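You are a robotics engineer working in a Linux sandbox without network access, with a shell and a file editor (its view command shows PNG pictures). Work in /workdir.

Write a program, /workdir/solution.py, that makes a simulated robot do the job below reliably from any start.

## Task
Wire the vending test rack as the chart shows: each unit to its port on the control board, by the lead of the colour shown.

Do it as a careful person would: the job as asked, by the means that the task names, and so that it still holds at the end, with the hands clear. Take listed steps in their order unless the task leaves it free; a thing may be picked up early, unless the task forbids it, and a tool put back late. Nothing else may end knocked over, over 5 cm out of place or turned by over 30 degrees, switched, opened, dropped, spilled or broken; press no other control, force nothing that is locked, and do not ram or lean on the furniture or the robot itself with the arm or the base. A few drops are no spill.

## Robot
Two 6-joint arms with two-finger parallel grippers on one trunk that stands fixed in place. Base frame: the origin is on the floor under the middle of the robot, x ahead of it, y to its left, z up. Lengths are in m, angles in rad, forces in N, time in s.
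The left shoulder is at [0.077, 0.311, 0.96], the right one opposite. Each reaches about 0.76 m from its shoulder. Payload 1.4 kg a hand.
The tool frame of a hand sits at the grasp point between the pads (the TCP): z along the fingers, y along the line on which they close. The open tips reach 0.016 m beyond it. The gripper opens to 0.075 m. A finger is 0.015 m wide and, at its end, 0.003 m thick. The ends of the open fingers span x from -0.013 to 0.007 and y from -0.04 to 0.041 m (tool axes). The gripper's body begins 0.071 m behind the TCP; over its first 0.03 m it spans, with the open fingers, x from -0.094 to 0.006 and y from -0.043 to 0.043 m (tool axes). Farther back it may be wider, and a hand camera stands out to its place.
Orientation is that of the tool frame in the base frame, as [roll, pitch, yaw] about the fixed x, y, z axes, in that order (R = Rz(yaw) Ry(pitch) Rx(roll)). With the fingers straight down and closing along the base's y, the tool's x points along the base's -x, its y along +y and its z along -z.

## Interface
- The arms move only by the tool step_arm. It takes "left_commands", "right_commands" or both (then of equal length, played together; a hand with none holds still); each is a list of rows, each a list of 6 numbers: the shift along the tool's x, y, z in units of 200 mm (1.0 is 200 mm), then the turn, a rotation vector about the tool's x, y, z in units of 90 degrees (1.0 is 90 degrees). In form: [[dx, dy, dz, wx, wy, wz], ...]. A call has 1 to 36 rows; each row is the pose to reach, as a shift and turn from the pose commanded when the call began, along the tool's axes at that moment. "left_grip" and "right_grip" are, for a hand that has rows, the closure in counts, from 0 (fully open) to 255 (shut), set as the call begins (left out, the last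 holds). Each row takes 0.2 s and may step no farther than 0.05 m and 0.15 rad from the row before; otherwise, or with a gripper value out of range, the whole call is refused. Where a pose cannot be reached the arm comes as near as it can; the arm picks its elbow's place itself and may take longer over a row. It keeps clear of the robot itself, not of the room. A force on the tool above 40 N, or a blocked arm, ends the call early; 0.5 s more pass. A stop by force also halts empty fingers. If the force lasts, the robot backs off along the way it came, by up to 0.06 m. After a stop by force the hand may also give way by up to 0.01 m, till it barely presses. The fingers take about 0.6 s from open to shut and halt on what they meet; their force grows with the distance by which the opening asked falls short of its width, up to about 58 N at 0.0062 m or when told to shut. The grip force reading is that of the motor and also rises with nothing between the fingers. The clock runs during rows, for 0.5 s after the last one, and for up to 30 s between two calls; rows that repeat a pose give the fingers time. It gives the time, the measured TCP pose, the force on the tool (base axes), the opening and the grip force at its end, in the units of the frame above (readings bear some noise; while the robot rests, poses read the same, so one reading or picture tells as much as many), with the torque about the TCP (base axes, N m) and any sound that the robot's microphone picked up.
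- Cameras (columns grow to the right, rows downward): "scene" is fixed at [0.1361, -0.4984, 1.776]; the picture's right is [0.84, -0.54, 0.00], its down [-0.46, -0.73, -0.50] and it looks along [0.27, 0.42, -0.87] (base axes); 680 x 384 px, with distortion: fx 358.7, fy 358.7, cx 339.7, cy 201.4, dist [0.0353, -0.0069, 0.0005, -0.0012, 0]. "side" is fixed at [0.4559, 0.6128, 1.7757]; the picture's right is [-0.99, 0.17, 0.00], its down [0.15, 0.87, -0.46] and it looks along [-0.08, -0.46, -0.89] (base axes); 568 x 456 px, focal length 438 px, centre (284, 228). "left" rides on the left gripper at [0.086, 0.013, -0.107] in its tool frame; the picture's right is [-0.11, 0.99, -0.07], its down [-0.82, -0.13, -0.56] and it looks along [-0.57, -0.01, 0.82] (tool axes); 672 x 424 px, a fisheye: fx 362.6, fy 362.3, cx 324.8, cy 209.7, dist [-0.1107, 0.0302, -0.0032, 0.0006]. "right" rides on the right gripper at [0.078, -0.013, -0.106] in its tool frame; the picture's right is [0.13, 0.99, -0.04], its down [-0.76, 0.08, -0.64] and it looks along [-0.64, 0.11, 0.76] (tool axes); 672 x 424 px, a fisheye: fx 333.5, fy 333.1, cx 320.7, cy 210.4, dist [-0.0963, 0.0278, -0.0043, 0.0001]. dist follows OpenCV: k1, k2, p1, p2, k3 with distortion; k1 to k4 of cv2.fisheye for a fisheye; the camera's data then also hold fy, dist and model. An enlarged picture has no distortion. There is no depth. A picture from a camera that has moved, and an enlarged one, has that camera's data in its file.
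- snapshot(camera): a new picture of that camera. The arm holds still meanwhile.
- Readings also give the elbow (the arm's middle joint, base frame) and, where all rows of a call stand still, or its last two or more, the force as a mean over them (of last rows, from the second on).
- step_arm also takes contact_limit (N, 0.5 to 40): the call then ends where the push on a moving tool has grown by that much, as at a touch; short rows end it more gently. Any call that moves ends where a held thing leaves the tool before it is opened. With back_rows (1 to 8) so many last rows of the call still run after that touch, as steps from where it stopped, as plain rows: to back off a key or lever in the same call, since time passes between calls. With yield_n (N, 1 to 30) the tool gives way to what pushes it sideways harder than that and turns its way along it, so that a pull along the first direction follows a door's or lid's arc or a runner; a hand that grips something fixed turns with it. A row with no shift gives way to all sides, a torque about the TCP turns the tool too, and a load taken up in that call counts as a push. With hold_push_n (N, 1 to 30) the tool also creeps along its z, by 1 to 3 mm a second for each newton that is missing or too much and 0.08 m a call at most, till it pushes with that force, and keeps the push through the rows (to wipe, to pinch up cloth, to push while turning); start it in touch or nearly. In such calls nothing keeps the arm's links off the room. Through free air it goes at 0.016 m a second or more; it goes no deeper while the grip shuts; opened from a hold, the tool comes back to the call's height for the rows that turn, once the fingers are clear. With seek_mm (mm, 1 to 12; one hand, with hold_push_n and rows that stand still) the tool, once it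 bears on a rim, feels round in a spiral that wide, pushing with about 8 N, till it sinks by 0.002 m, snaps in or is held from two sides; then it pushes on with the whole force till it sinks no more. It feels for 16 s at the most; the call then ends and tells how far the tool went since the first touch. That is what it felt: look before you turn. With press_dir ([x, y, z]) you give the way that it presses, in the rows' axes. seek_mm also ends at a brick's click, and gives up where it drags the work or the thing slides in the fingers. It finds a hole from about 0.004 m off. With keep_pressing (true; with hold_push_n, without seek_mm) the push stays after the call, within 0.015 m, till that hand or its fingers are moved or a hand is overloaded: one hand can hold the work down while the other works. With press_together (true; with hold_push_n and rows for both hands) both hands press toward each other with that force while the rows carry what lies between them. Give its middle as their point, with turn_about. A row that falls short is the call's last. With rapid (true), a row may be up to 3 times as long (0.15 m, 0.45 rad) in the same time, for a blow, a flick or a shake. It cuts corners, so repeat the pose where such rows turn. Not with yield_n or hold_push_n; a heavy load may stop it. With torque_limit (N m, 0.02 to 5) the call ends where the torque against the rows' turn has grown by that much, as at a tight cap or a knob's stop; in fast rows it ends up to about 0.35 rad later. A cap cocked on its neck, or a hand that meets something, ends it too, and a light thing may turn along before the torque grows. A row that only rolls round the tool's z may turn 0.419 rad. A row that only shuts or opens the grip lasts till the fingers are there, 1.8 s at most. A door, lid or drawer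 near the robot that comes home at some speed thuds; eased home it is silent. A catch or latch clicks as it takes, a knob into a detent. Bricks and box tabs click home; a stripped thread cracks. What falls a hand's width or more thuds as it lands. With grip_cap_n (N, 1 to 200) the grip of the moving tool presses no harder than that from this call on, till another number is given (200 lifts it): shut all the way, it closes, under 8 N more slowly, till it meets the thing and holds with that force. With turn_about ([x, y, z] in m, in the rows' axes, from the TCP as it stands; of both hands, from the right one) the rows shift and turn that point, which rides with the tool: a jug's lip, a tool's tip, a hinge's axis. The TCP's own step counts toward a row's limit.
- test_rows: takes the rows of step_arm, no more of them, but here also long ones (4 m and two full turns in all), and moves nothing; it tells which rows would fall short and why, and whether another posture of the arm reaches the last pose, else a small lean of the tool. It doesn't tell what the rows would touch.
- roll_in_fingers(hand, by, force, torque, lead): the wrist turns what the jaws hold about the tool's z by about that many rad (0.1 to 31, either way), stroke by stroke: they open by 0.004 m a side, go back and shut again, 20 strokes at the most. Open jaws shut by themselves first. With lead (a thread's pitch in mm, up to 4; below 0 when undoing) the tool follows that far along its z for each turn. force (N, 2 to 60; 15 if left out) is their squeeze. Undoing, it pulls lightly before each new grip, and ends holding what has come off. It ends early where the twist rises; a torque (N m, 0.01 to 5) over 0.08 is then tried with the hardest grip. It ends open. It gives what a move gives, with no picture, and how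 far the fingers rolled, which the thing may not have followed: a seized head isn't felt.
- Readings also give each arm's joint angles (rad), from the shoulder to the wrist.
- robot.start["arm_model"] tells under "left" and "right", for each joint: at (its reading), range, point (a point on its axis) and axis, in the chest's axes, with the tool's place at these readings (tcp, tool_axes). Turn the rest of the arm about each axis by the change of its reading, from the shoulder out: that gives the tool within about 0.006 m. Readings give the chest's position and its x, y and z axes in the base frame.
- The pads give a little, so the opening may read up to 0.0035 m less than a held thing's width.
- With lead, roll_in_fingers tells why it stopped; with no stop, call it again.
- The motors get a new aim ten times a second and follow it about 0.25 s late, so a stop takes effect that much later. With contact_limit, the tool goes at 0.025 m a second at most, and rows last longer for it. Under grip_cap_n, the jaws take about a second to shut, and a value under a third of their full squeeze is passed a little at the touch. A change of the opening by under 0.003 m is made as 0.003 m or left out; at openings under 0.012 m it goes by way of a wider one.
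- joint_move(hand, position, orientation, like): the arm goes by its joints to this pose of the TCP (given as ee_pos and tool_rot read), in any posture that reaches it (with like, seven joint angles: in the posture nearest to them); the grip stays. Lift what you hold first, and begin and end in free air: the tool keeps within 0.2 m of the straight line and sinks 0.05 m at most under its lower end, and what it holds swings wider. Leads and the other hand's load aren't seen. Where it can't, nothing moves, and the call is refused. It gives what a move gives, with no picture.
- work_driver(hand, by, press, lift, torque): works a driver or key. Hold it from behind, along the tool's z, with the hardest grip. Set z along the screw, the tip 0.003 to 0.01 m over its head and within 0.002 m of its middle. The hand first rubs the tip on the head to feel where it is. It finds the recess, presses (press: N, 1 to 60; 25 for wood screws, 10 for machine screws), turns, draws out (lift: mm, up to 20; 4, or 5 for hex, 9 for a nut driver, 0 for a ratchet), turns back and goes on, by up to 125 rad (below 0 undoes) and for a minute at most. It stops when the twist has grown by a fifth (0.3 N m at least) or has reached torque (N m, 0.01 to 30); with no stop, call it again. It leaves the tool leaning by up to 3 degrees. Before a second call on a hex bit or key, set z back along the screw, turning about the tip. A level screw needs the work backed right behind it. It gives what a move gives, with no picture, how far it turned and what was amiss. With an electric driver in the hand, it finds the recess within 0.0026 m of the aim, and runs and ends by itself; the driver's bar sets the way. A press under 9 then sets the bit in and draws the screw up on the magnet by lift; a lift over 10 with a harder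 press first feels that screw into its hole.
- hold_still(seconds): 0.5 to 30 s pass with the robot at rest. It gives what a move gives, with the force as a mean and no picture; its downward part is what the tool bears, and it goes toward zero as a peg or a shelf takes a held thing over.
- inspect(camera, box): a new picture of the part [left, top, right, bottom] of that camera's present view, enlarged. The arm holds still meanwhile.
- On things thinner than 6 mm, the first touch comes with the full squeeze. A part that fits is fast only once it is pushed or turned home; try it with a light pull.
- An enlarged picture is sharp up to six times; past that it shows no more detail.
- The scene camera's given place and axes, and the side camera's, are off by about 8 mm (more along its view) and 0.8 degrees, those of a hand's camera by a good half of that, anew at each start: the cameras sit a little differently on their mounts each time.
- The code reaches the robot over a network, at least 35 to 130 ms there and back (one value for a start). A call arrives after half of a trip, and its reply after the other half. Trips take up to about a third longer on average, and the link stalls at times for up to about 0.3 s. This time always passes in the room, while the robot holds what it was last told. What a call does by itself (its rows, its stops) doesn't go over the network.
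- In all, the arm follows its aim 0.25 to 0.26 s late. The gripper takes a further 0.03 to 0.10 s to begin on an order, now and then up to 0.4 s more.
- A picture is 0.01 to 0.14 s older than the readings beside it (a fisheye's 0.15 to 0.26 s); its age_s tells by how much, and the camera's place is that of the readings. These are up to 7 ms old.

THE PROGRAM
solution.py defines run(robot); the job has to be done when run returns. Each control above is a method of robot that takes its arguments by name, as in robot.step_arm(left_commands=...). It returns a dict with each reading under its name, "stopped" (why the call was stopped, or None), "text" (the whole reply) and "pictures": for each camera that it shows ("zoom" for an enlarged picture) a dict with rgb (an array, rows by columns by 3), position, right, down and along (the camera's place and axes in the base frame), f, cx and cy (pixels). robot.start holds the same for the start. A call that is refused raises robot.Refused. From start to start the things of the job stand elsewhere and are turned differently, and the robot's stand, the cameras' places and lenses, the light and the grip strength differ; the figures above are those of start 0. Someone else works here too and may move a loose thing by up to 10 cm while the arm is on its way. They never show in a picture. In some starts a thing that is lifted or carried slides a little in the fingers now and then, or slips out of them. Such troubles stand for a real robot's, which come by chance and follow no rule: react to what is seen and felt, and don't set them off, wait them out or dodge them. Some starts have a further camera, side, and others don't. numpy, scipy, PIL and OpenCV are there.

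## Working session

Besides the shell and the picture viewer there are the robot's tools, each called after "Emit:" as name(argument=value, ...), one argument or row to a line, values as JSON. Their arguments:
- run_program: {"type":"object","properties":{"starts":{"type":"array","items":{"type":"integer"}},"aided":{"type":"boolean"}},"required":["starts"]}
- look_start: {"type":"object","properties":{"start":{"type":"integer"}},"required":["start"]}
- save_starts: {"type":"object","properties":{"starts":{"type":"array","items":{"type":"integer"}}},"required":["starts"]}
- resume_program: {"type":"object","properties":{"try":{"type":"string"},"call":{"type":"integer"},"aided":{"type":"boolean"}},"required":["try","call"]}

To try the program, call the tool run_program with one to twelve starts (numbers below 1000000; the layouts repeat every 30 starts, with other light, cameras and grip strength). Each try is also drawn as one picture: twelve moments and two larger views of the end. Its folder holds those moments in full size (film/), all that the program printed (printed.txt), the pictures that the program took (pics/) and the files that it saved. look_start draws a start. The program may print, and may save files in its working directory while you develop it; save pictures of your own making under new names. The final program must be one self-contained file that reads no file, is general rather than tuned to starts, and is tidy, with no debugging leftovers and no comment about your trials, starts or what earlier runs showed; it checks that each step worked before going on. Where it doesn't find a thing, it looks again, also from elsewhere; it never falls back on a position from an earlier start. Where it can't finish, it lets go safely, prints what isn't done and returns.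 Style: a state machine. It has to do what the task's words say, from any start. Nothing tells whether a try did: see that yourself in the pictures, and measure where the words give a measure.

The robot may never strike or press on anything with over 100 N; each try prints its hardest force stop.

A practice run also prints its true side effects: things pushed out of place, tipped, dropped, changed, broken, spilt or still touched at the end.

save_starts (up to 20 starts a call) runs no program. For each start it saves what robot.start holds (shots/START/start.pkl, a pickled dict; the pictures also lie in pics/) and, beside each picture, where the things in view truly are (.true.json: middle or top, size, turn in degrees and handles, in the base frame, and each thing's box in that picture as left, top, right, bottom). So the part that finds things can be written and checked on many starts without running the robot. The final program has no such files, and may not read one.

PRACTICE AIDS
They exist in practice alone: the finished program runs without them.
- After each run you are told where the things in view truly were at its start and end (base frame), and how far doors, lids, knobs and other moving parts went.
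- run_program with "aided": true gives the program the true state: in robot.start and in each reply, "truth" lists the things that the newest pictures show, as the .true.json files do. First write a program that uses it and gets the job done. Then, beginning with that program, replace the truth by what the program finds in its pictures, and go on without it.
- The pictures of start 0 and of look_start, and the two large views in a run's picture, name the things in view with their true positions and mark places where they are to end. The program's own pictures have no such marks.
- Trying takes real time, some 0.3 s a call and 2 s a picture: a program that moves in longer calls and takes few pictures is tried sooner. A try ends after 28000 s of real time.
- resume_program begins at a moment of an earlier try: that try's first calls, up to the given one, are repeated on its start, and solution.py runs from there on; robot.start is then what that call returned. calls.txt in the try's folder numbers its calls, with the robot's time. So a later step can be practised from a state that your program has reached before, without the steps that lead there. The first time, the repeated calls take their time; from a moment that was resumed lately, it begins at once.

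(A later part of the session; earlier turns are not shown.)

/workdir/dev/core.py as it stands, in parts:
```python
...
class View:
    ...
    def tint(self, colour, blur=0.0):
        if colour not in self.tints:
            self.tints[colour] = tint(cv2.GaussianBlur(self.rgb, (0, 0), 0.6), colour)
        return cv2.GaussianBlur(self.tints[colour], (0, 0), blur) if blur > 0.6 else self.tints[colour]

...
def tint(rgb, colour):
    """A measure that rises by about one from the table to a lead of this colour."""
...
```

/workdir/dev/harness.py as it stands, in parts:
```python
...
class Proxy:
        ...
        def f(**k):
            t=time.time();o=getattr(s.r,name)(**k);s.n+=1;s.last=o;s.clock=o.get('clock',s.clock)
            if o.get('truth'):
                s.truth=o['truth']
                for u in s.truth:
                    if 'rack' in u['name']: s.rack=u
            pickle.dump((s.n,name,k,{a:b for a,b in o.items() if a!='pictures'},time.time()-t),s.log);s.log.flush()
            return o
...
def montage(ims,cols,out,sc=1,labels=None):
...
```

Emit:
run_program(
  starts=[361,362,363,364,365,366,367,368,369,370,371,372],
)

```text
start 361: the program ran to its end; ended at 712 s after 641 calls; force stops 0; side effects: none; picture: runs/069_start361/film.png
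truly, at the start (base frame, m): yellow lead middle [0.497, 0.477, 0.738]; yellow plug middle [0.576, 0.513, 0.742], turned -64.0 degrees; yellow plug middle [0.606, 0.45, 0.742], turned -64.0 degrees; blue lead middle [0.305, 0.233, 0.738]; blue plug middle [0.38, 0.279, 0.742], turned -82.0 degrees; blue plug middle [0.39, 0.21, 0.742], turned -82.0 degrees; green lead middle [0.319, 0.014, 0.738]; green plug middle [0.397, 0.056, 0.742], turned -85.0 degrees; green plug middle [0.403, -0.014, 0.742], turned -85.0 degrees; white lead middle [0.573, -0.161, 0.738]; white plug middle [0.677, -0.116, 0.742], turned -85.0 degrees; white plug middle [0.683, -0.186, 0.742], turned -85.0 degrees; red lead middle [0.652, -0.421, 0.728]; red plug middle [0.727, -0.33, 0.742], turned -54.0 degrees; red plug middle [0.768, -0.387, 0.742], turned -55.0 degrees; vending test rack middle [0.505, 0.139, 0.798], turned -88.0 degrees
truly, at the end (base frame, m): yellow lead middle [0.357, 0.316, 0.765]; yellow plug middle [0.436, 0.404, 0.78], turned -86.0 degrees; yellow plug middle [0.442, 0.204, 0.78], turned -89.0 degrees; blue lead middle [0.36, 0.278, 0.765]; blue plug middle [0.438, 0.314, 0.78], turned -89.0 degrees; blue plug middle [0.441, 0.245, 0.78], turned -89.0 degrees; green lead middle [0.366, 0.044, 0.769]; green plug middle [0.445, 0.081, 0.78], turned -89.0 degrees; green plug middle [0.447, 0.011, 0.78], turned -89.0 degrees; white lead middle [0.357, 0.045, 0.755]; white plug middle [0.441, 0.162, 0.78], turned -87.0 degrees; white plug middle [0.448, -0.07, 0.78], turned -90.0 degrees; red lead middle [0.355, -0.012, 0.756]; red plug middle [0.443, 0.121, 0.78], turned -87.0 degrees; red plug middle [0.45, -0.142, 0.78], turned -88.0 degrees; vending test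 rack middle [0.505, 0.139, 0.798], turned -88.0 degrees

start 362: the program ran to its end; ended at 1069 s after 937 calls; force stops 0; side effects: none; picture: runs/069_start362/film.png
truly, at the start (base frame, m): yellow lead middle [0.661, 0.443, 0.733]; yellow plug middle [0.769, 0.444, 0.737], turned -108.0 degrees; yellow plug middle [0.748, 0.378, 0.737], turned -108.0 degrees; blue lead middle [0.363, 0.169, 0.733]; blue plug middle [0.449, 0.193, 0.737], turned -98.0 degrees; blue plug middle [0.439, 0.124, 0.737], turned -98.0 degrees; green lead middle [0.344, -0.091, 0.733]; green plug middle [0.427, -0.059, 0.737], turned -92.0 degrees; green plug middle [0.424, -0.129, 0.737], turned -92.0 degrees; white lead middle [0.462, -0.336, 0.734]; white plug middle [0.574, -0.296, 0.737], turned -81.0 degrees; white plug middle [0.561, -0.344, 0.738], turned -73.0 degrees; red lead middle [0.504, -0.411, 0.735]; red plug middle [0.621, -0.417, 0.737], turned -106.0 degrees; red plug middle [0.61, -0.465, 0.737], turned -106.0 degrees
truly, at the end (base frame, m): yellow lead middle [0.418, 0.231, 0.753]; yellow plug middle [0.512, 0.325, 0.775], turned -92.0 degrees; yellow plug middle [0.498, 0.125, 0.775], turned -95.0 degrees; blue lead middle [0.422, 0.206, 0.765]; blue plug middle [0.505, 0.235, 0.775], turned -94.0 degrees; blue plug middle [0.5, 0.166, 0.775], turned -94.0 degrees; green lead middle [0.408, -0.027, 0.758]; green plug middle [0.489, 0.002, 0.775], turned -94.0 degrees; green plug middle [0.483, -0.068, 0.775], turned -93.0 degrees; white lead middle [0.42, -0.063, 0.756]; white plug middle [0.493, 0.083, 0.775], turned -92.0 degrees; white plug middle [0.476, -0.148, 0.774], turned -95.0 degrees; red lead middle [0.389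, -0.081, 0.753]; red plug middle [0.49, 0.043, 0.775], turned -94.0 degrees; red plug middle [0.472, -0.22, 0.775], turned -95.0 degrees

start 363: the program ran to its end; ended at 875 s after 749 calls; force stops 0; side effects: none; picture: runs/069_start363/film.png
truly, at the start (base frame, m): yellow lead middle [0.667, 0.417, 0.737]; yellow plug middle [0.774, 0.426, 0.741], turned -104.0 degrees; yellow plug middle [0.758, 0.358, 0.741], turned -104.0 degrees; blue lead middle [0.354, 0.133, 0.737]; blue plug middle [0.436, 0.166, 0.741], turned -92.0 degrees; blue plug middle [0.434, 0.096, 0.741], turned -91.0 degrees; green lead middle [0.341, 0.009, 0.737]; green plug middle [0.427, 0.03, 0.741], turned -100.0 degrees; green plug middle [0.415, -0.039, 0.741], turned -100.0 degrees; white lead middle [0.505, -0.281, 0.737]; white plug middle [0.616, -0.257, 0.741], turned -96.0 degrees; white plug middle [0.609, -0.327, 0.741], turned -96.0 degrees; red lead middle [0.574, -0.451, 0.736]; red plug middle [0.69, -0.418, 0.741], turned -91.0 degrees; red plug middle [0.689, -0.488, 0.741], turned -91.0 degrees
truly, at the end (base frame, m): yellow lead middle [0.407, 0.247, 0.756]; yellow plug middle [0.499, 0.342, 0.779], turned -92.0 degrees; yellow plug middle [0.488, 0.142, 0.779], turned -94.0 degrees; blue lead middle [0.411, 0.221, 0.768]; blue plug middle [0.493, 0.252, 0.779], turned -93.0 degrees; blue plug middle [0.49, 0.182, 0.779], turned -93.0 degrees; green lead middle [0.398, -0.012, 0.768]; green plug middle [0.48, 0.019, 0.779], turned -93.0 degrees; green plug middle [0.476, -0.051, 0.779], turned -93.0 degrees; white lead middle [0.391, -0.006, 0.753]; white plug middle [0.484, 0.1, 0.779], turned -92.0 degrees; white plug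 middle [0.469, -0.131, 0.778], turned -95.0 degrees; red lead middle [0.382, -0.066, 0.755]; red plug middle [0.481, 0.059, 0.779], turned -92.0 degrees; red plug middle [0.466, -0.204, 0.779], turned -93.0 degrees

start 364: the program ran to its end; ended at 753 s after 687 calls; force stops 2, the hardest at 40 N; side effects: none; picture: runs/069_start364/film.png
truly, at the start (base frame, m): yellow lead middle [0.644, 0.364, 0.736]; yellow plug middle [0.734, 0.343, 0.74], turned -105.0 degrees; yellow plug middle [0.716, 0.276, 0.74], turned -105.0 degrees; blue lead middle [0.382, 0.082, 0.736]; blue plug middle [0.47, 0.088, 0.74], turned -109.0 degrees; blue plug middle [0.447, 0.022, 0.74], turned -109.0 degrees; green lead middle [0.373, -0.069, 0.736]; green plug middle [0.461, -0.063, 0.74], turned -109.0 degrees; green plug middle [0.438, -0.129, 0.74], turned -109.0 degrees; white lead middle [0.582, -0.348, 0.736]; white plug middle [0.677, -0.286, 0.74], turned -75.0 degrees; white plug middle [0.695, -0.354, 0.74], turned -75.0 degrees; red lead middle [0.581, -0.497, 0.736]; red plug middle [0.697, -0.465, 0.74], turned -92.0 degrees; red plug middle [0.695, -0.535, 0.74], turned -92.0 degrees
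truly, at the end (base frame, m): yellow lead middle [0.46, 0.23, 0.76]; yellow plug middle [0.557, 0.304, 0.778], turned -98.0 degrees; yellow plug middle [0.527, 0.106, 0.778], turned -101.0 degrees; blue lead middle [0.46, 0.194, 0.762]; blue plug middle [0.543, 0.215, 0.778], turned -99.0 degrees; blue plug middle [0.533, 0.146, 0.778], turned -100.0 degrees; green lead middle [0.423, -0.038, 0.768]; green plug middle [0.508, -0.016, 0.778], turned -99.0 degrees; green plug middle [0.498, -0.085, 0.778], turned -99.0 degrees; white lead middle [0.413, -0.037, 0.755]; white plug middle [0.519, 0.065, 0.778], turned -97.0 degrees; white plug middle [0.483, -0.165, 0.778], turned -100.0 degrees; red lead middle [0.402, -0.091, 0.756]; red plug middle [0.513, 0.024, 0.778], turned -98.0 degrees; red plug middle [0.473, -0.236, 0.779], turned -99.0 degrees

start 365: the program ran to its end; ended at 986 s after 916 calls; force stops 0; side effects: none; picture: runs/069_start365/film.png
truly, at the start (base frame, m): yellow lead middle [0.573, 0.325, 0.748]; yellow plug middle [0.666, 0.343, 0.752], turned -83.0 degrees; yellow plug middle [0.674, 0.274, 0.752], turned -83.0 degrees; blue lead middle [0.302, 0.04, 0.748]; blue plug middle [0.374, 0.09, 0.752], turned -79.0 degrees; blue plug middle [0.388, 0.022, 0.752], turned -79.0 degrees; green lead middle [0.293, -0.108, 0.748]; green plug middle [0.381, -0.099, 0.752], turned -107.0 degrees; green plug middle [0.36, -0.165, 0.752], turned -107.0 degrees; white lead middle [0.393, -0.358, 0.748]; white plug middle [0.507, -0.355, 0.752], turned -107.0 degrees; white plug middle [0.487, -0.422, 0.752], turned -107.0 degrees; red lead middle [0.479, -0.534, 0.746]; red plug middle [0.577, -0.464, 0.752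], turned -71.0 degrees; red plug middle [0.6, -0.53, 0.752], turned -71.0 degrees
truly, at the end (base frame, m): yellow lead middle [0.379, 0.184, 0.774]; yellow plug middle [0.474, 0.264, 0.79], turned -95.0 degrees; yellow plug middle [0.452, 0.065, 0.79], turned -97.0 degrees; blue lead middle [0.382, 0.15, 0.774]; blue plug middle [0.464, 0.176, 0.79], turned -96.0 degrees; blue plug middle [0.456, 0.106, 0.79], turned -97.0 degrees; green lead middle [0.355, -0.083, 0.779]; green plug middle [0.439, -0.057, 0.79], turned -97.0 degrees; green plug middle [0.431, -0.127, 0.79], turned -96.0 degrees; white lead middle [0.345, -0.081, 0.766]; white plug middle [0.446, 0.024, 0.79], turned -95.0 degrees; white plug middle [0.421, -0.207, 0.79], turned -97.0 degrees; red lead middle [0.206, -0.097, 0.678]; red plug middle [0.335, -0.032, 0.752], turned -44.0 degrees; red plug middle [0.185, -0.106, 0.492], turned -164.0 degrees
Not done: the red lead is not home in D.
Not done: the red lead is not home in MOTOR.

start 366: the program ran to its end; ended at 1196 s after 976 calls; force stops 0; side effects: vr red lead a on the floor; vr red lead b on the floor; picture: runs/069_start366/film.png
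truly, at the start (base frame, m): yellow lead middle [0.66, 0.441, 0.742]; yellow plug middle [0.768, 0.442, 0.747], turned -109.0 degrees; yellow plug middle [0.745, 0.375, 0.747], turned -109.0 degrees; blue lead middle [0.393, 0.116, 0.743]; blue plug middle [0.471, 0.156, 0.747], turned -86.0 degrees; blue plug middle [0.476, 0.087, 0.747], turned -86.0 degrees; green lead middle [0.388, -0.105, 0.743]; green plug middle [0.472, -0.077, 0.747], turned -94.0 degrees; green plug middle [0.467, -0.147, 0.747], turned -94.0 degrees; white lead middle [0.563, -0.254, 0.742]; white plug middle [0.653, -0.323, 0.747], turned -109.0 degrees; red lead middle [0.577, -0.366, 0.742]; red plug middle [0.693, -0.399, 0.747], turned -123.0 degrees; red plug middle [0.656, -0.458, 0.747], turned -123.0 degrees
truly, at the end (base frame, m): yellow lead middle [0.432, 0.198, 0.762]; yellow plug middle [0.52, 0.297, 0.784], turned -88.0 degrees; yellow plug middle [0.519, 0.097, 0.784], turned -93.0 degrees; blue lead middle [0.438, 0.173, 0.774]; blue plug middle [0.52, 0.207, 0.784], turned -90.0 degrees; blue plug middle [0.518, 0.137, 0.784], turned -90.0 degrees; green lead middle [0.438, -0.061, 0.774]; green plug middle [0.518, -0.026, 0.784], turned -90.0 degrees; green plug middle [0.519, -0.096, 0.784], turned -90.0 degrees; white lead middle [0.432, -0.066, 0.761]; white plug middle [0.518, 0.055, 0.784], turned 88.0 degrees; white plug middle [0.517, -0.177, 0.785], turned -90.0 degrees; red lead middle [0.61, -0.671, 0.002]; red plug middle [0.654, -0.555, 0.007], turned -50.0 degrees
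Not done: the red lead is not home in D.
Not done: the red lead is not home in MOTOR.

start 367: the program ran to its end; ended at 541 s after 501 calls; force stops 0; side effects: none; picture: runs/069_start367/film.png
truly, at the start (base frame, m): yellow lead middle [0.607, 0.409, 0.742]; yellow plug middle [0.705, 0.366, 0.746], turned -133.0 degrees; yellow plug middle [0.658, 0.314, 0.746], turned -133.0 degrees; blue lead middle [0.36, 0.072, 0.742]; blue plug middle [0.443, 0.103, 0.746], turned -93.0 degrees; blue plug middle [0.44, 0.033, 0.746], turned -93.0 degrees; green lead middle [0.351, -0.054, 0.742]; green plug middle [0.437, -0.034, 0.746], turned -100.0 degrees; green plug middle [0.425, -0.103, 0.746], turned -100.0 degrees; white lead middle [0.41, -0.372, 0.742]; white plug middle [0.52, -0.401, 0.746], turned -123.0 degrees; white plug middle [0.482, -0.46, 0.746], turned -123.0 degrees; red lead middle [0.583, -0.551, 0.742]; red plug middle [0.701, -0.526, 0.746], turned -95.0 degrees; red plug middle [0.695, -0.596, 0.746], turned -95.0 degrees; vending test rack middle [0.542, -0.049, 0.802], turned -96.0 degrees
truly, at the end (base frame, m): yellow lead middle [0.412, 0.134, 0.761]; yellow plug middle [0.51, 0.223, 0.784], turned -95.0 degrees; yellow plug middle [0.487, 0.024, 0.784], turned -99.0 degrees; blue lead middle [0.416, 0.107, 0.774]; blue plug middle [0.5, 0.134, 0.784], turned -96.0 degrees; blue plug middle [0.492, 0.064, 0.784], turned -96.0 degrees; green lead middle [0.391, -0.125, 0.773]; green plug middle [0.475, -0.099, 0.784], turned -96.0 degrees; green plug middle [0.467, -0.169, 0.784], turned -96.0 degrees; white lead middle [0.381, -0.123, 0.76]; white plug middle [0.482, -0.018, 0.784], turned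 -95.0 degrees; white plug middle [0.456, -0.248, 0.784], turned -97.0 degrees; red lead middle [0.372, -0.178, 0.762]; red plug middle [0.478, -0.058, 0.784], turned -95.0 degrees; red plug middle [0.449, -0.32, 0.784], turned -96.0 degrees

start 368: the program ran to its end; ended at 1352 s after 1114 calls; force stops 0; side effects: none; picture: runs/069_start368/film.png
truly, at the start (base frame, m): yellow lead middle [0.696, 0.332, 0.734]; yellow plug middle [0.804, 0.328, 0.738], turned -111.0 degrees; yellow plug middle [0.779, 0.263, 0.738], turned -111.0 degrees; blue lead middle [0.425, 0.111, 0.734]; blue plug middle [0.507, 0.145, 0.738], turned -91.0 degrees; blue plug middle [0.506, 0.075, 0.738], turned -91.0 degrees; green lead middle [0.427, -0.12, 0.734]; green plug middle [0.509, -0.086, 0.738], turned -91.0 degrees; green plug middle [0.508, -0.156, 0.738], turned -91.0 degrees; white lead middle [0.683, -0.268, 0.734]; white plug middle [0.789, -0.227, 0.738], turned -87.0 degrees; white plug middle [0.793, -0.297, 0.738], turned -87.0 degrees; red lead middle [0.645, -0.521, 0.731]; red plug middle [0.748, -0.458, 0.738], turned -75.0 degrees; red plug middle [0.766, -0.526, 0.738], turned -75.0 degrees; vending test rack middle [0.604, 0.018, 0.794], turned -91.0 degrees
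truly, at the end (base frame, m): yellow lead middle [0.446, 0.233, 0.746]; yellow plug middle [0.547, 0.286, 0.776], turned -92.0 degrees; yellow plug middle [0.535, 0.212, 0.738], turned -59.0 degrees; blue lead middle [0.465, 0.162, 0.765]; blue plug middle [0.546, 0.196, 0.776], turned -91.0 degrees; blue plug middle [0.545, 0.126, 0.776], turned -91.0 degrees; green lead middle [0.461, -0.072, 0.765]; green plug middle [0.542, -0.038, 0.776], turned -91.0 degrees; green plug middle [0.541, -0.108, 0.776], turned -91.0 degrees; white lead middle [0.458, -0.061, 0.752]; white plug middle [0.542, 0.044, 0.776], turned -90.0 degrees; white plug middle [0.538, -0.189, 0.776], turned -91.0 degrees; red lead middle [0.448, -0.127, 0.753]; red plug middle [0.541, 0.003, 0.776], turned -90.0 degrees; red plug middle [0.537, -0.261, 0.776], turned -91.0 degrees
Not done: the yellow lead is not home in B.

start 369: the program ran to its end; ended at 800 s after 680 calls; force stops 0; side effects: none; picture: runs/069_start369/film.png
truly, at the start (base frame, m): yellow lead middle [0.638, 0.387, 0.741]; yellow plug middle [0.744, 0.366, 0.745], turned -120.0 degrees; yellow plug middle [0.709, 0.305, 0.745], turned -120.0 degrees; blue lead middle [0.409, 0.157, 0.741]; blue plug middle [0.495, 0.177, 0.745], turned -100.0 degrees; blue plug middle [0.483, 0.108, 0.745], turned -100.0 degrees; green lead middle [0.395, -0.138, 0.741]; green plug middle [0.457, -0.075, 0.745], turned -68.0 degrees; green plug middle [0.483, -0.14, 0.745], turned -68.0 degrees; white lead middle [0.578, -0.348, 0.741]; white plug middle [0.687, -0.306, 0.745], turned -79.0 degrees; white plug middle [0.683, -0.361, 0.745], turned -82.0 degrees; red lead middle [0.585, -0.441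, 0.741]; red plug middle [0.705, -0.439, 0.745], turned -101.0 degrees; red plug middle [0.688, -0.505, 0.745], turned -106.0 degrees
truly, at the end (base frame, m): yellow lead middle [0.468, 0.214, 0.766]; yellow plug middle [0.538, 0.118, 0.783], turned -93.0 degrees; yellow plug middle [0.545, 0.318, 0.783], turned -90.0 degrees; blue lead middle [0.463, 0.204, 0.769]; blue plug middle [0.542, 0.229, 0.783], turned -92.0 degrees; blue plug middle [0.54, 0.159, 0.783], turned -93.0 degrees; green lead middle [0.452, -0.037, 0.772]; green plug middle [0.534, -0.005, 0.783], turned -92.0 degrees; green plug middle [0.531, -0.075, 0.783], turned -92.0 degrees; white lead middle [0.442, -0.037, 0.759]; white plug middle [0.535, 0.076, 0.783], turned -91.0 degrees; white plug middle [0.527, -0.156, 0.783], turned -93.0 degrees; red lead middle [0.437, -0.093, 0.761]; red plug middle [0.534, 0.035, 0.783], turned -91.0 degrees; red plug middle [0.524, -0.228, 0.783], turned -92.0 degrees

start 370: the program ran to its end; ended at 730 s after 638 calls; force stops 0; side effects: none; picture: runs/069_start370/film.png
truly, at the start (base frame, m): yellow lead middle [0.559, 0.531, 0.736]; yellow plug middle [0.666, 0.541, 0.74], turned -104.0 degrees; yellow plug middle [0.649, 0.473, 0.74], turned -104.0 degrees; blue lead middle [0.375, 0.258, 0.736]; blue plug middle [0.454, 0.297, 0.74], turned -87.0 degrees; blue plug middle [0.457, 0.227, 0.74], turned -87.0 degrees; green lead middle [0.394, 0.031, 0.736]; green plug middle [0.473, 0.071, 0.74], turned -87.0 degrees; green plug middle [0.478, 0.001, 0.74], turned -87.0 degrees; white lead middle [0.678, -0.188, 0.736]; white plug middle [0.782, -0.145, 0.74], turned -85.0 degrees; white plug middle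 [0.788, -0.214, 0.74], turned -85.0 degrees; red lead middle [0.684, -0.397, 0.734]; red plug middle [0.778, -0.322, 0.74], turned -68.0 degrees; red plug middle [0.804, -0.386, 0.74], turned -68.0 degrees
truly, at the end (base frame, m): yellow lead middle [0.404, 0.288, 0.755]; yellow plug middle [0.483, 0.395, 0.778], turned -83.0 degrees; yellow plug middle [0.5, 0.196, 0.778], turned -87.0 degrees; blue lead middle [0.413, 0.263, 0.767]; blue plug middle [0.49, 0.306, 0.778], turned -84.0 degrees; blue plug middle [0.497, 0.236, 0.778], turned -84.0 degrees; green lead middle [0.433, 0.031, 0.767]; green plug middle [0.511, 0.073, 0.778], turned -85.0 degrees; green plug middle [0.517, 0.003, 0.778], turned -85.0 degrees; white lead middle [0.424, 0.035, 0.754]; white plug middle [0.502, 0.154, 0.778], turned -84.0 degrees; white plug middle [0.522, -0.077, 0.778], turned -86.0 degrees; red lead middle [0.425, -0.026, 0.755]; red plug middle [0.504, 0.113, 0.778], turned -84.0 degrees; red plug middle [0.529, -0.149, 0.778], turned -85.0 degrees

start 371: the program ran to its end; ended at 713 s after 664 calls; force stops 0; side effects: none; picture: runs/069_start371/film.png
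truly, at the start (base frame, m): yellow lead middle [0.599, 0.348, 0.736]; yellow plug middle [0.68, 0.347, 0.74], turned -91.0 degrees; yellow plug middle [0.679, 0.277, 0.74], turned -91.0 degrees; blue lead middle [0.36, 0.035, 0.736]; blue plug middle [0.439, 0.074, 0.74], turned -87.0 degrees; blue plug middle [0.442, 0.004, 0.74], turned -87.0 degrees; green lead middle [0.356, -0.13, 0.736]; green plug middle [0.438, -0.097, 0.74], turned -91.0 degrees; green plug middle [0.437, -0.167, 0.74], turned -91.0 degrees; white lead middle [0.631, -0.279, 0.736]; white plug middle [0.745, -0.282, 0.74], turned -109.0 degrees; white plug middle [0.721, -0.348, 0.74], turned -110.0 degrees; red lead middle [0.614, -0.535, 0.735]; red plug middle [0.698, -0.448, 0.74], turned -61.0 degrees; red plug middle [0.732, -0.509, 0.74], turned -61.0 degrees
truly, at the end (base frame, m): yellow lead middle [0.44, 0.197, 0.764]; yellow plug middle [0.523, 0.276, 0.778], turned -93.0 degrees; yellow plug middle [0.506, 0.077, 0.778], turned -97.0 degrees; blue lead middle [0.434, 0.16, 0.762]; blue plug middle [0.516, 0.187, 0.778], turned -96.0 degrees; blue plug middle [0.51, 0.117, 0.778], turned -96.0 degrees; green lead middle [0.412, -0.074, 0.767]; green plug middle [0.495, -0.046, 0.778], turned -95.0 degrees; green plug middle [0.489, -0.116, 0.778], turned -95.0 degrees; white lead middle [0.403, -0.067, 0.755]; white plug middle [0.501, 0.035, 0.778], turned -94.0 degrees; white plug middle [0.48, -0.196, 0.778], turned -95.0 degrees; red lead middle [0.394, -0.128, 0.754]; red plug middle [0.496, -0.005, 0.778], turned -94.0 degrees; red plug middle [0.474, -0.268, 0.778], turned -95.0 degrees

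start 372: the program ran to its end; ended at 582 s after 533 calls; force stops 0; side effects: none; picture: runs/069_start372/film.png
truly, at the start (base frame, m): yellow lead middle [0.462, 0.461, 0.745]; yellow plug middle [0.563, 0.499, 0.75], turned -89.0 degrees; yellow plug middle [0.565, 0.429, 0.75], turned -89.0 degrees; blue lead middle [0.304, 0.174, 0.746]; blue plug middle [0.38, 0.218, 0.75], turned -83.0 degrees; blue plug middle [0.389, 0.148, 0.75], turned -83.0 degrees; green lead middle [0.31, -0.045, 0.746]; green plug middle [0.389, -0.005, 0.75], turned -87.0 degrees; green plug middle [0.393, -0.075, 0.75], turned -87.0 degrees; white lead middle [0.561, -0.24, 0.745]; white plug middle [0.645, -0.157, 0.75], turned -99.0 degrees; white plug middle [0.634, -0.226, 0.75], turned -99.0 degrees; red lead middle [0.59, -0.416, 0.745]; red plug middle [0.699, -0.365, 0.75], turned -82.0 degrees; red plug middle [0.71, -0.434, 0.75], turned -82.0 degrees
truly, at the end (base frame, m): yellow lead middle [0.335, 0.24, 0.765]; yellow plug middle [0.416, 0.345, 0.788], turned -85.0 degrees; yellow plug middle [0.428, 0.145, 0.788], turned -88.0 degrees; blue lead middle [0.343, 0.215, 0.777]; blue plug middle [0.421, 0.255, 0.787], turned -87.0 degrees; blue plug middle [0.426, 0.185, 0.787], turned -86.0 degrees; green lead middle [0.361, -0.019, 0.768]; green plug middle [0.436, 0.022, 0.787], turned -86.0 degrees; green plug middle [0.441, -0.048, 0.787], turned -86.0 degrees; white lead middle [0.357, -0.033, 0.768]; white plug middle [0.429, 0.103, 0.787], turned -87.0 degrees; white plug middle [0.444, -0.129, 0.788], turned -87.0 degrees; red lead middle [0.348, -0.073, 0.766]; red plug middle [0.432, 0.062, 0.788], turned -86.0 degrees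; red plug middle [0.449, -0.201, 0.788], turned -87.0 degrees
```

```bash
cd /workdir
ls runs/069_start365 runs/069_start365/film; ls runs/069_start365/pics | wc -l; ls runs/069_start365/pics | tail -4; cat runs/069_start365/pics/$(ls runs/069_start365/pics | grep json | tail -1); tail -3 runs/069_start365/calls.txt; sed -n '/^def montage/,/^def /p' dev/harness.py; cat dev/harness.py | head -70
```

```text
runs/069_start365:
calls.txt
film
film.png
pics
printed.txt
solution.py

runs/069_start365/film:
00_0s.png
01_38s.png
02_80s.png
03_115s.png
04_162s.png
05_224s.png
06_345s.png
07_475s.png
08_618s.png
09_723s.png
10_846s.png
11_986s.png
694
971_zoom.json
971_zoom.png
972_zoom.json
972_zoom.png
{"position": [0.3312, 0.2936, 0.9277], "right": [0.1716, 0.985, -0.0171], "down": [0.3444, -0.0436, 0.9378], "along": [0.923, -0.1668, -0.3467], "f": 1626.1, "cx": 365.2, "cy": 1069.2, "age_s": 0.188}914 982.9 s inspect
915 983.1 s inspect
916 985.6 s step_arm
def montage(ims,cols,out,sc=1,labels=None):
    ims=[cv2.resize(np.clip(i,0,255).astype(np.uint8),None,fx=sc,fy=sc,interpolation=cv2.INTER_AREA if sc<1 else cv2.INTER_CUBIC) for i in ims]
    H=max(i.shape[0] for i in ims);W=max(i.shape[1] for i in ims);M=np.zeros((H*((len(ims)+cols-1)//cols),W*cols,3),np.uint8)
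    for k,i in enumerate(ims):
        if i.ndim==2:i=np.dstack([i]*3)
        if labels:
            cv2.putText(i,str(labels[k]),(3,14),0,.5,(0,0,0),3);cv2.putText(i,str(labels[k]),(3,14),0,.5,(0,255,255),1)
        M[k//cols*H:k//cols*H+i.shape[0],k%cols*W:k%cols*W+i.shape[1]]=i
    cv2.imwrite(out,M[:,:,::-1])
def show(T): return f"{np.round(T[:3,3]*1000,1)} rpy{np.round(np.degrees(core.Rotation.from_matrix(T[:3,:3]).as_euler('xyz')),1)}"
import sys,pickle,time,os,json,numpy as np,cv2
sys.path.insert(0,'/workdir/dev')
import core
np.set_printoptions(precision=4,suppress=True,linewidth=170)
class Proxy:
    def __init__(s,robot,n=0):
        s.r=robot;s.clock=0;s.start=robot.start;s.Refused=robot.Refused;s.n=n;s.truth=robot.start.get('truth');s.log=open('log.pkl','wb');s.last=None;s.rack=([t for t in s.truth or [] if 'rack' in t['name']]+[None])[0]
    def __getattr__(s,name):
        def f(**k):
            t=time.time();o=getattr(s.r,name)(**k);s.n+=1;s.last=o;s.clock=o.get('clock',s.clock)
            if o.get('truth'):
                s.truth=o['truth']
                for u in s.truth:
                    if 'rack' in u['name']: s.rack=u
            pickle.dump((s.n,name,k,{a:b for a,b in o.items() if a!='pictures'},time.time()-t),s.log);s.log.flush()
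            return o
        return f
_look=core.Arm.picture
def look(self,*a,**k):
    v=_look(self,*a,**k);os.makedirs('v',exist_ok=True)
    fr=sys._getframe(1)
    while fr.f_code.co_name in('look','close_up'):fr=fr.f_back
    tag=fr.f_code.co_name
    v.tag=f'{self.robot.n:04d}_{self.name[0]}_{tag}'
    pickle.dump(dict(png=cv2.imencode('.png',v.rgb.astype(np.uint8))[1],f=v.f,c=v.centre,camera=v.camera,tool=self.tool,reading=self.reading,mount=self.mount,width=self.width,base=self.base,angles=self.angles,truth=self.robot.last.get('truth')),open(f'v/{v.tag}.pkl','wb'))
    return v
core.Arm.picture=look
def loadview(f):
    d=pickle.load(open(f,'rb'));v=core.View(dict(rgb=cv2.imdecode(d['png'],1),f=d['f'],cx=d['c'][0],cy=d['c'][1]),d['camera']);v.d=d;v.tag=f;return v
def loadlog(run):
    L=[];f=open(run+'/log.pkl','rb')
    while 1:
        try:L.append(pickle.load(f))
        except Exception: return L
def montage(ims,cols,out,sc=1,labels=None):
    ims=[cv2.resize(np.clip(i,0,255).astype(np.uint8),None,fx=sc,fy=sc,interpolation=cv2.INTER_AREA if sc<1 else cv2.INTER_CUBIC) for i in ims]
    H=max(i.shape[0] for i in ims);W=max(i.shape[1] for i in ims);M=np.zeros((H*((len(ims)+cols-1)//cols),W*cols,3),np.uint8)
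    for k,i in enumerate(ims):
        if i.ndim==2:i=np.dstack([i]*3)
        if labels:
            cv2.putText(i,str(labels[k]),(3,14),0,.5,(0,0,0),3);cv2.putText(i,str(labels[k]),(3,14),0,.5,(0,255,255),1)
        M[k//cols*H:k//cols*H+i.shape[0],k%cols*W:k%cols*W+i.shape[1]]=i
    cv2.imwrite(out,M[:,:,::-1])
def show(T): return f"{np.round(T[:3,3]*1000,1)} rpy{np.round(np.degrees(core.Rotation.from_matrix(T[:3,:3]).as_euler('xyz')),1)}"
def crop(v,P,shape,size=330,half=.03,col=(0,255,0),others=()):
    c=v.project(P[:3,3]);k=size/(2*half*v.scale(P[:3,3]))
    M=np.array([[-k,0,size/2+k*c[0]],[0,-k,size/2+k*c[1]]])
    im=np.clip(cv2.warpAffine(v.rgb,M,(size,size),flags=cv2.INTER_CUBIC),0,255).astype(np.uint8)
    for T,cl in [(P,col)]+list(others):
        for p in core.plug_outline(v,shape,T)[1]:
            q=M@np.r_[p,1];cv2.circle(im,(int(q[0]*16),int(q[1]*16)),12,cl,-1,cv2.LINE_AA,4)
    return im

def save_arms(arms,*extra,name='arms.pkl'):
    robot=arms[0].robot
    for a in arms: a.robot=None
    pickle.dump((arms,robot.n,extra),open(name,'wb'));print('saved at call',robot.n)
    for a in arms: a.robot=robot
def load_arms(robot,run,name='arms.pkl'):
    arms,n,extra=pickle.load(open(f'/workdir/runs/{run}/{name}','rb'));robot=Proxy(robot,n)
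    for a in arms: a.robot=robot
    return (robot,arms)+tuple(extra)
```

View /workdir/runs/069_start365/film.png

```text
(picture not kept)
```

```bash
cd /workdir && cat > tmp/mp.py <<'E'
import sys,glob;sys.path.insert(0,'/workdir/dev')
from harness import *
d=sys.argv[1];lo,hi=map(int,sys.argv[2].split('-'));sz=int(sys.argv[3]) if len(sys.argv)>3 else 200
calls=[l.split() for l in open(f'/workdir/runs/{d}/calls.txt')]
ins=[(int(c[0]),c[1]) for c in calls if c[-1]=='inspect']
fs=sorted(glob.glob(f'/workdir/runs/{d}/pics/*_zoom.png'),key=lambda f:int(f.split('/')[-1].split('_')[0]))
print(len(ins),len(fs))
sel=[(c,f) for c,f in zip(ins,fs) if lo<=c[0]<=hi]
ims=[cv2.resize(cv2.imread(f)[::-1,::-1,::-1],(sz,sz),interpolation=cv2.INTER_AREA) for c,f in sel]
montage(ims,1800//sz,'/workdir/tmp/m.png',labels=[f'{c[0]} {c[1]}' for c,f in sel]);print(len(sel))
E
awk '$2>500 && $2<506' runs/069_start365/calls.txt; python3 tmp/mp.py 069_start365 480-700
```

```text
473 501.4 s step_arm
474 504.3 s step_arm
475 504.4 s inspect
476 504.6 s inspect
477 505.9 s step_arm
343 343
82
```

View /workdir/tmp/m.png

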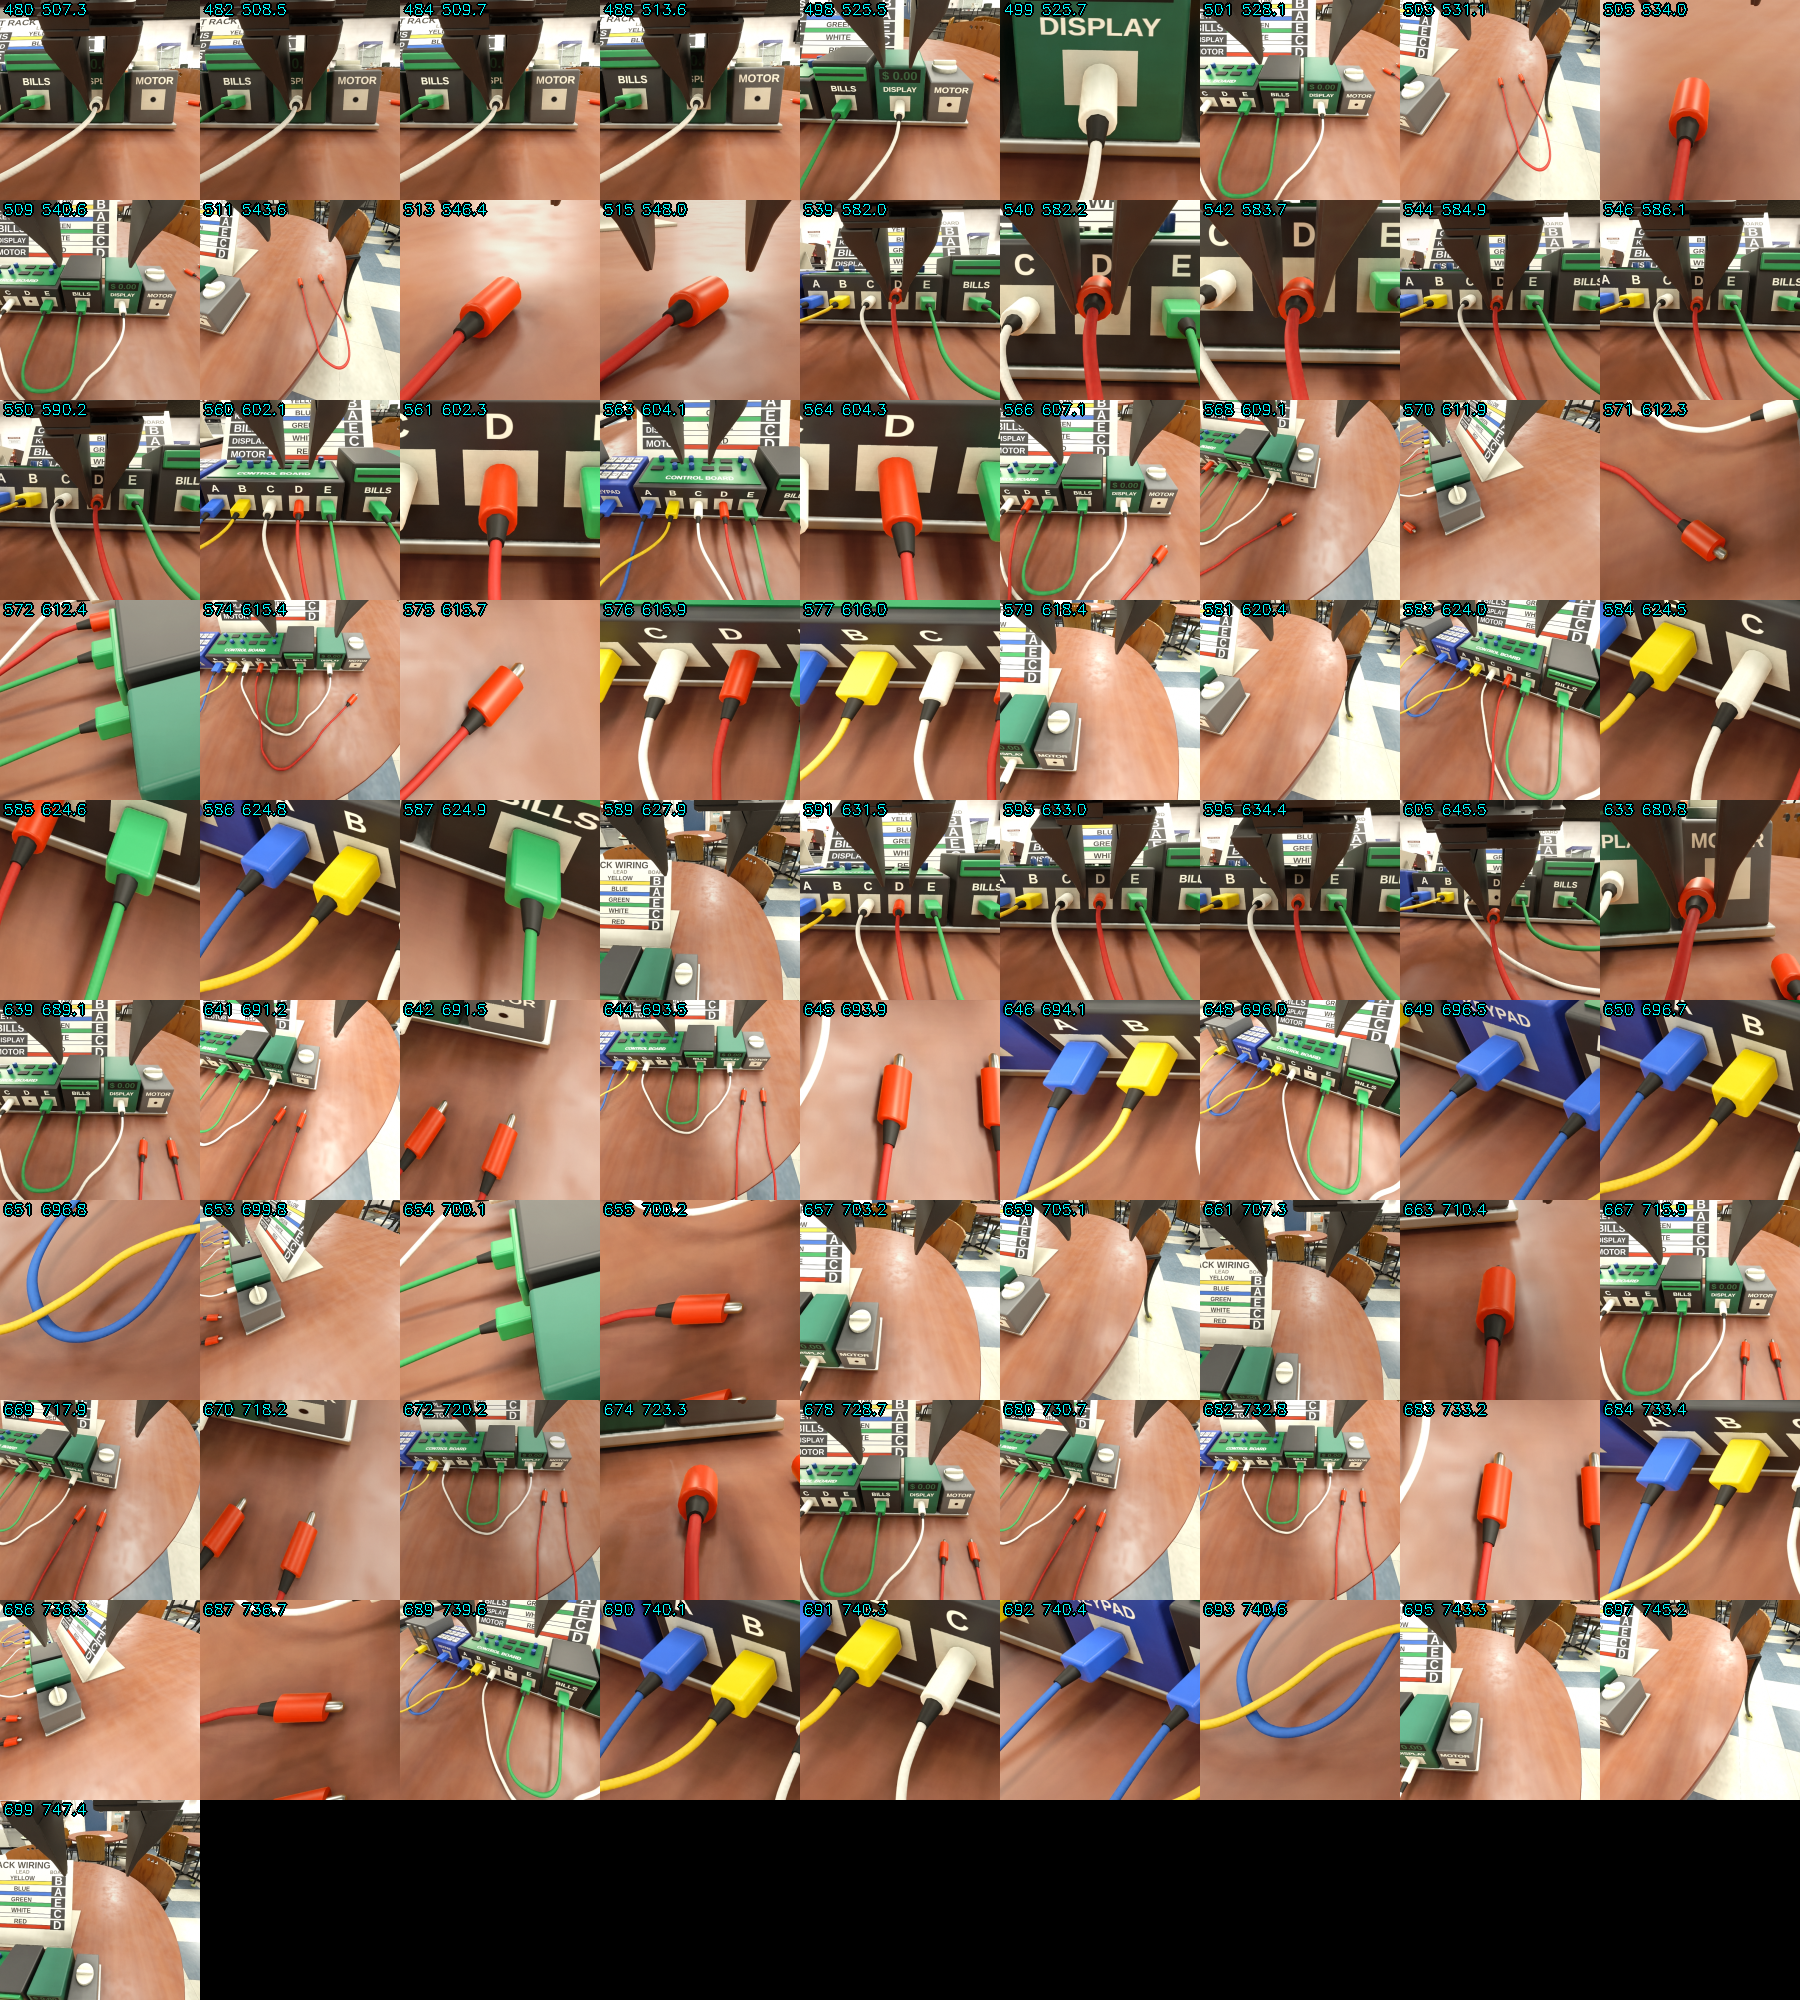

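```bash
cd /workdir && cat > tmp/up.py <<'E'
import sys,glob,json;sys.path.insert(0,'/workdir/dev')
from harness import *
from core import *
def pics(d):
    calls=[l.split() for l in open(f'/workdir/runs/{d}/calls.txt')]
    ins=[int(c[0]) for c in calls if c[-1]=='inspect']
    fs=sorted(glob.glob(f'/workdir/runs/{d}/pics/*_zoom.png'),key=lambda f:int(f.split('/')[-1].split('_')[0]))
    return dict(zip(ins,fs))
E
cat > tmp/e.py <<'E'
from up import *
P=pics('069_start365')
for n in (505,513,561,571,575,642,645,655,663,674):
    im=cv2.imread(P[n])[:,:,::-1].astype(np.float32)
    t=tint(cv2.GaussianBlur(im,(0,0),1),'red');m=cv2.erode((t>np.median(t)+0.8).astype(np.uint8),np.ones((45,45),np.uint8))>0
    if not m.any(): m=cv2.erode((t>np.median(t)+0.8).astype(np.uint8),np.ones((25,25),np.uint8))>0
    r,g,b=np.log(im[m]+12).T
    h=np.degrees(np.arctan2(g-b,g-r))%360
    tb=np.median(im,(0,1));R,G,B=np.log(tb+12)
    print(n,im.shape,m.sum(),np.median(im[m],0),np.percentile(h,[5,25,50,75,95]).round(),'table',tb,np.degrees(np.arctan2(G-B,G-R)).round(),np.hypot(G-B,G-R).round(2),'tint',np.median(t[m]).round(2),np.median(t).round(2))
E
cd tmp; python3 e.py; cat col.py | head -40; ls ../runs | awk -F_ '{print $2}' | sort -u | wc -l; du -sh ../runs; df -h /workdir | tail -1; nproc
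```

```text
505 (672, 672, 3) 15 [219.  75.  59.] [168. 168. 168. 168. 169.] table [196. 136. 106.] 146.0 0.41 tint 2.43 0.8
513 (672, 672, 3) 715 [246.  60.   7.] [129. 132. 135. 141. 169.] table [213. 148. 118.] 149.0 0.4 tint 3.22 0.74
561 (672, 672, 3) 36737 [81. 38. 24.] [141. 149. 152. 156. 160.] table [74. 51. 39.] 146.0 0.38 tint 1.6 0.59
571 (672, 672, 3) 89 [195.  33.   0.] [138. 139. 139. 141. 144.] table [162. 101.  75.] 149.0 0.5 tint 3.8 1.02
575 (672, 672, 3) 3831 [255.  83.  31.] [136. 138. 142. 146. 171.] table [218. 166. 139.] 147.0 0.3 tint 2.58 0.61
642 (672, 672, 3) 3795 [246.  96.  56.] [149. 151. 152. 154. 155.] table [171. 106.  82.] 153.0 0.49 tint 2.17 0.75
645 (672, 672, 3) 3266 [254.  68.  14.] [130. 134. 137. 141. 146.] table [220. 171. 146.] 148.0 0.28 tint 3.02 0.58
655 (672, 672, 3) 5945 [249.  81.  35.] [137. 143. 147. 152. 154.] table [167. 103.  77.] 150.0 0.51 tint 2.57 1.04
663 (672, 672, 3) 3499 [210.  62.  24.] [140. 142. 146. 149. 151.] table [155.  98.  73.] 148.0 0.49 tint 2.72 0.93
674 (672, 672, 3) 944 [189.  53.  41.] [170. 170. 171. 171. 172.] table [158.  99.  74.] 149.0 0.5 tint 2.84 1.01
import sys,glob; sys.path.insert(0,'/workdir/dev')
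from exp import *
SH=dict(yellow=FLAT,blue=FLAT,green=FLAT,white=ROUND,red=ROUND)
im=np.full((900,1500,3),255,np.uint8)
def dot(rgb,col,r=1):
    l=np.log(rgb+12)
    for a,b in zip(l[:,1]-l[:,0],l[:,1]-l[:,2]):cv2.circle(im,(int(750+a*450),int(620-b*380)),r,col,-1)
for a in np.arange(-1.6,1.61,.2):
    cv2.line(im,(int(750+a*450),0),(int(750+a*450),900),(220,220,220));cv2.putText(im,'%.1f'%a,(int(750+a*450),890),0,.4,(0,0,0))
    cv2.line(im,(0,int(620-a*380)),(1500,int(620-a*380)),(220,220,220));cv2.putText(im,'%.1f'%a,(0,int(620-a*380)),0,.4,(0,0,0))
C=dict(yellow=(200,180,0),blue=(0,0,255),green=(0,160,0),white=(0,200,200),red=(255,0,0))
for s in (0,1,2,4,6,8,9,11,12,14,15,22):
    for f in sorted(glob.glob(f'/workdir/runs/009_start{s}/v/*.pkl')):
        try:R=true_rack(pickle.load(open(f,'rb'))['truth']);break
        except IndexError:pass
    fs=sorted(glob.glob(f'/workdir/runs/009_start{s}/v/*_run.pkl'))
    for i,c in ((0,'blue'),(3,'yellow'),(4,'green'),(6,'white'),(7,'white'),(7,'red')):
        v=loadview(fs[i]);v.camera=shifted(v.camera,[0,0,.008])
        for T in true_plugs(v.d['truth'],c,R):
            P,q=lying_plug(v,c,SH[c],[T],.012)
            if q<.55:continue
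            _,p,n=outline(v,SH[c].body,P,12);m=p.mean(0)
            dot(sample(v.rgb,m+(p-m)*.6),C[c],2);dot(sample(v.rgb,m+(p-m)*2.2),(90,90,90))
            if c=='yellow':dot(sample(v.rgb,v.project([[.02,0,.003]],P)),(255,0,255),3)
cv2.imwrite('tmp/a.png',im[:,:,::-1])
136
43G	../runs
/dev/vda        252G   45G   37G  56% /
2
```

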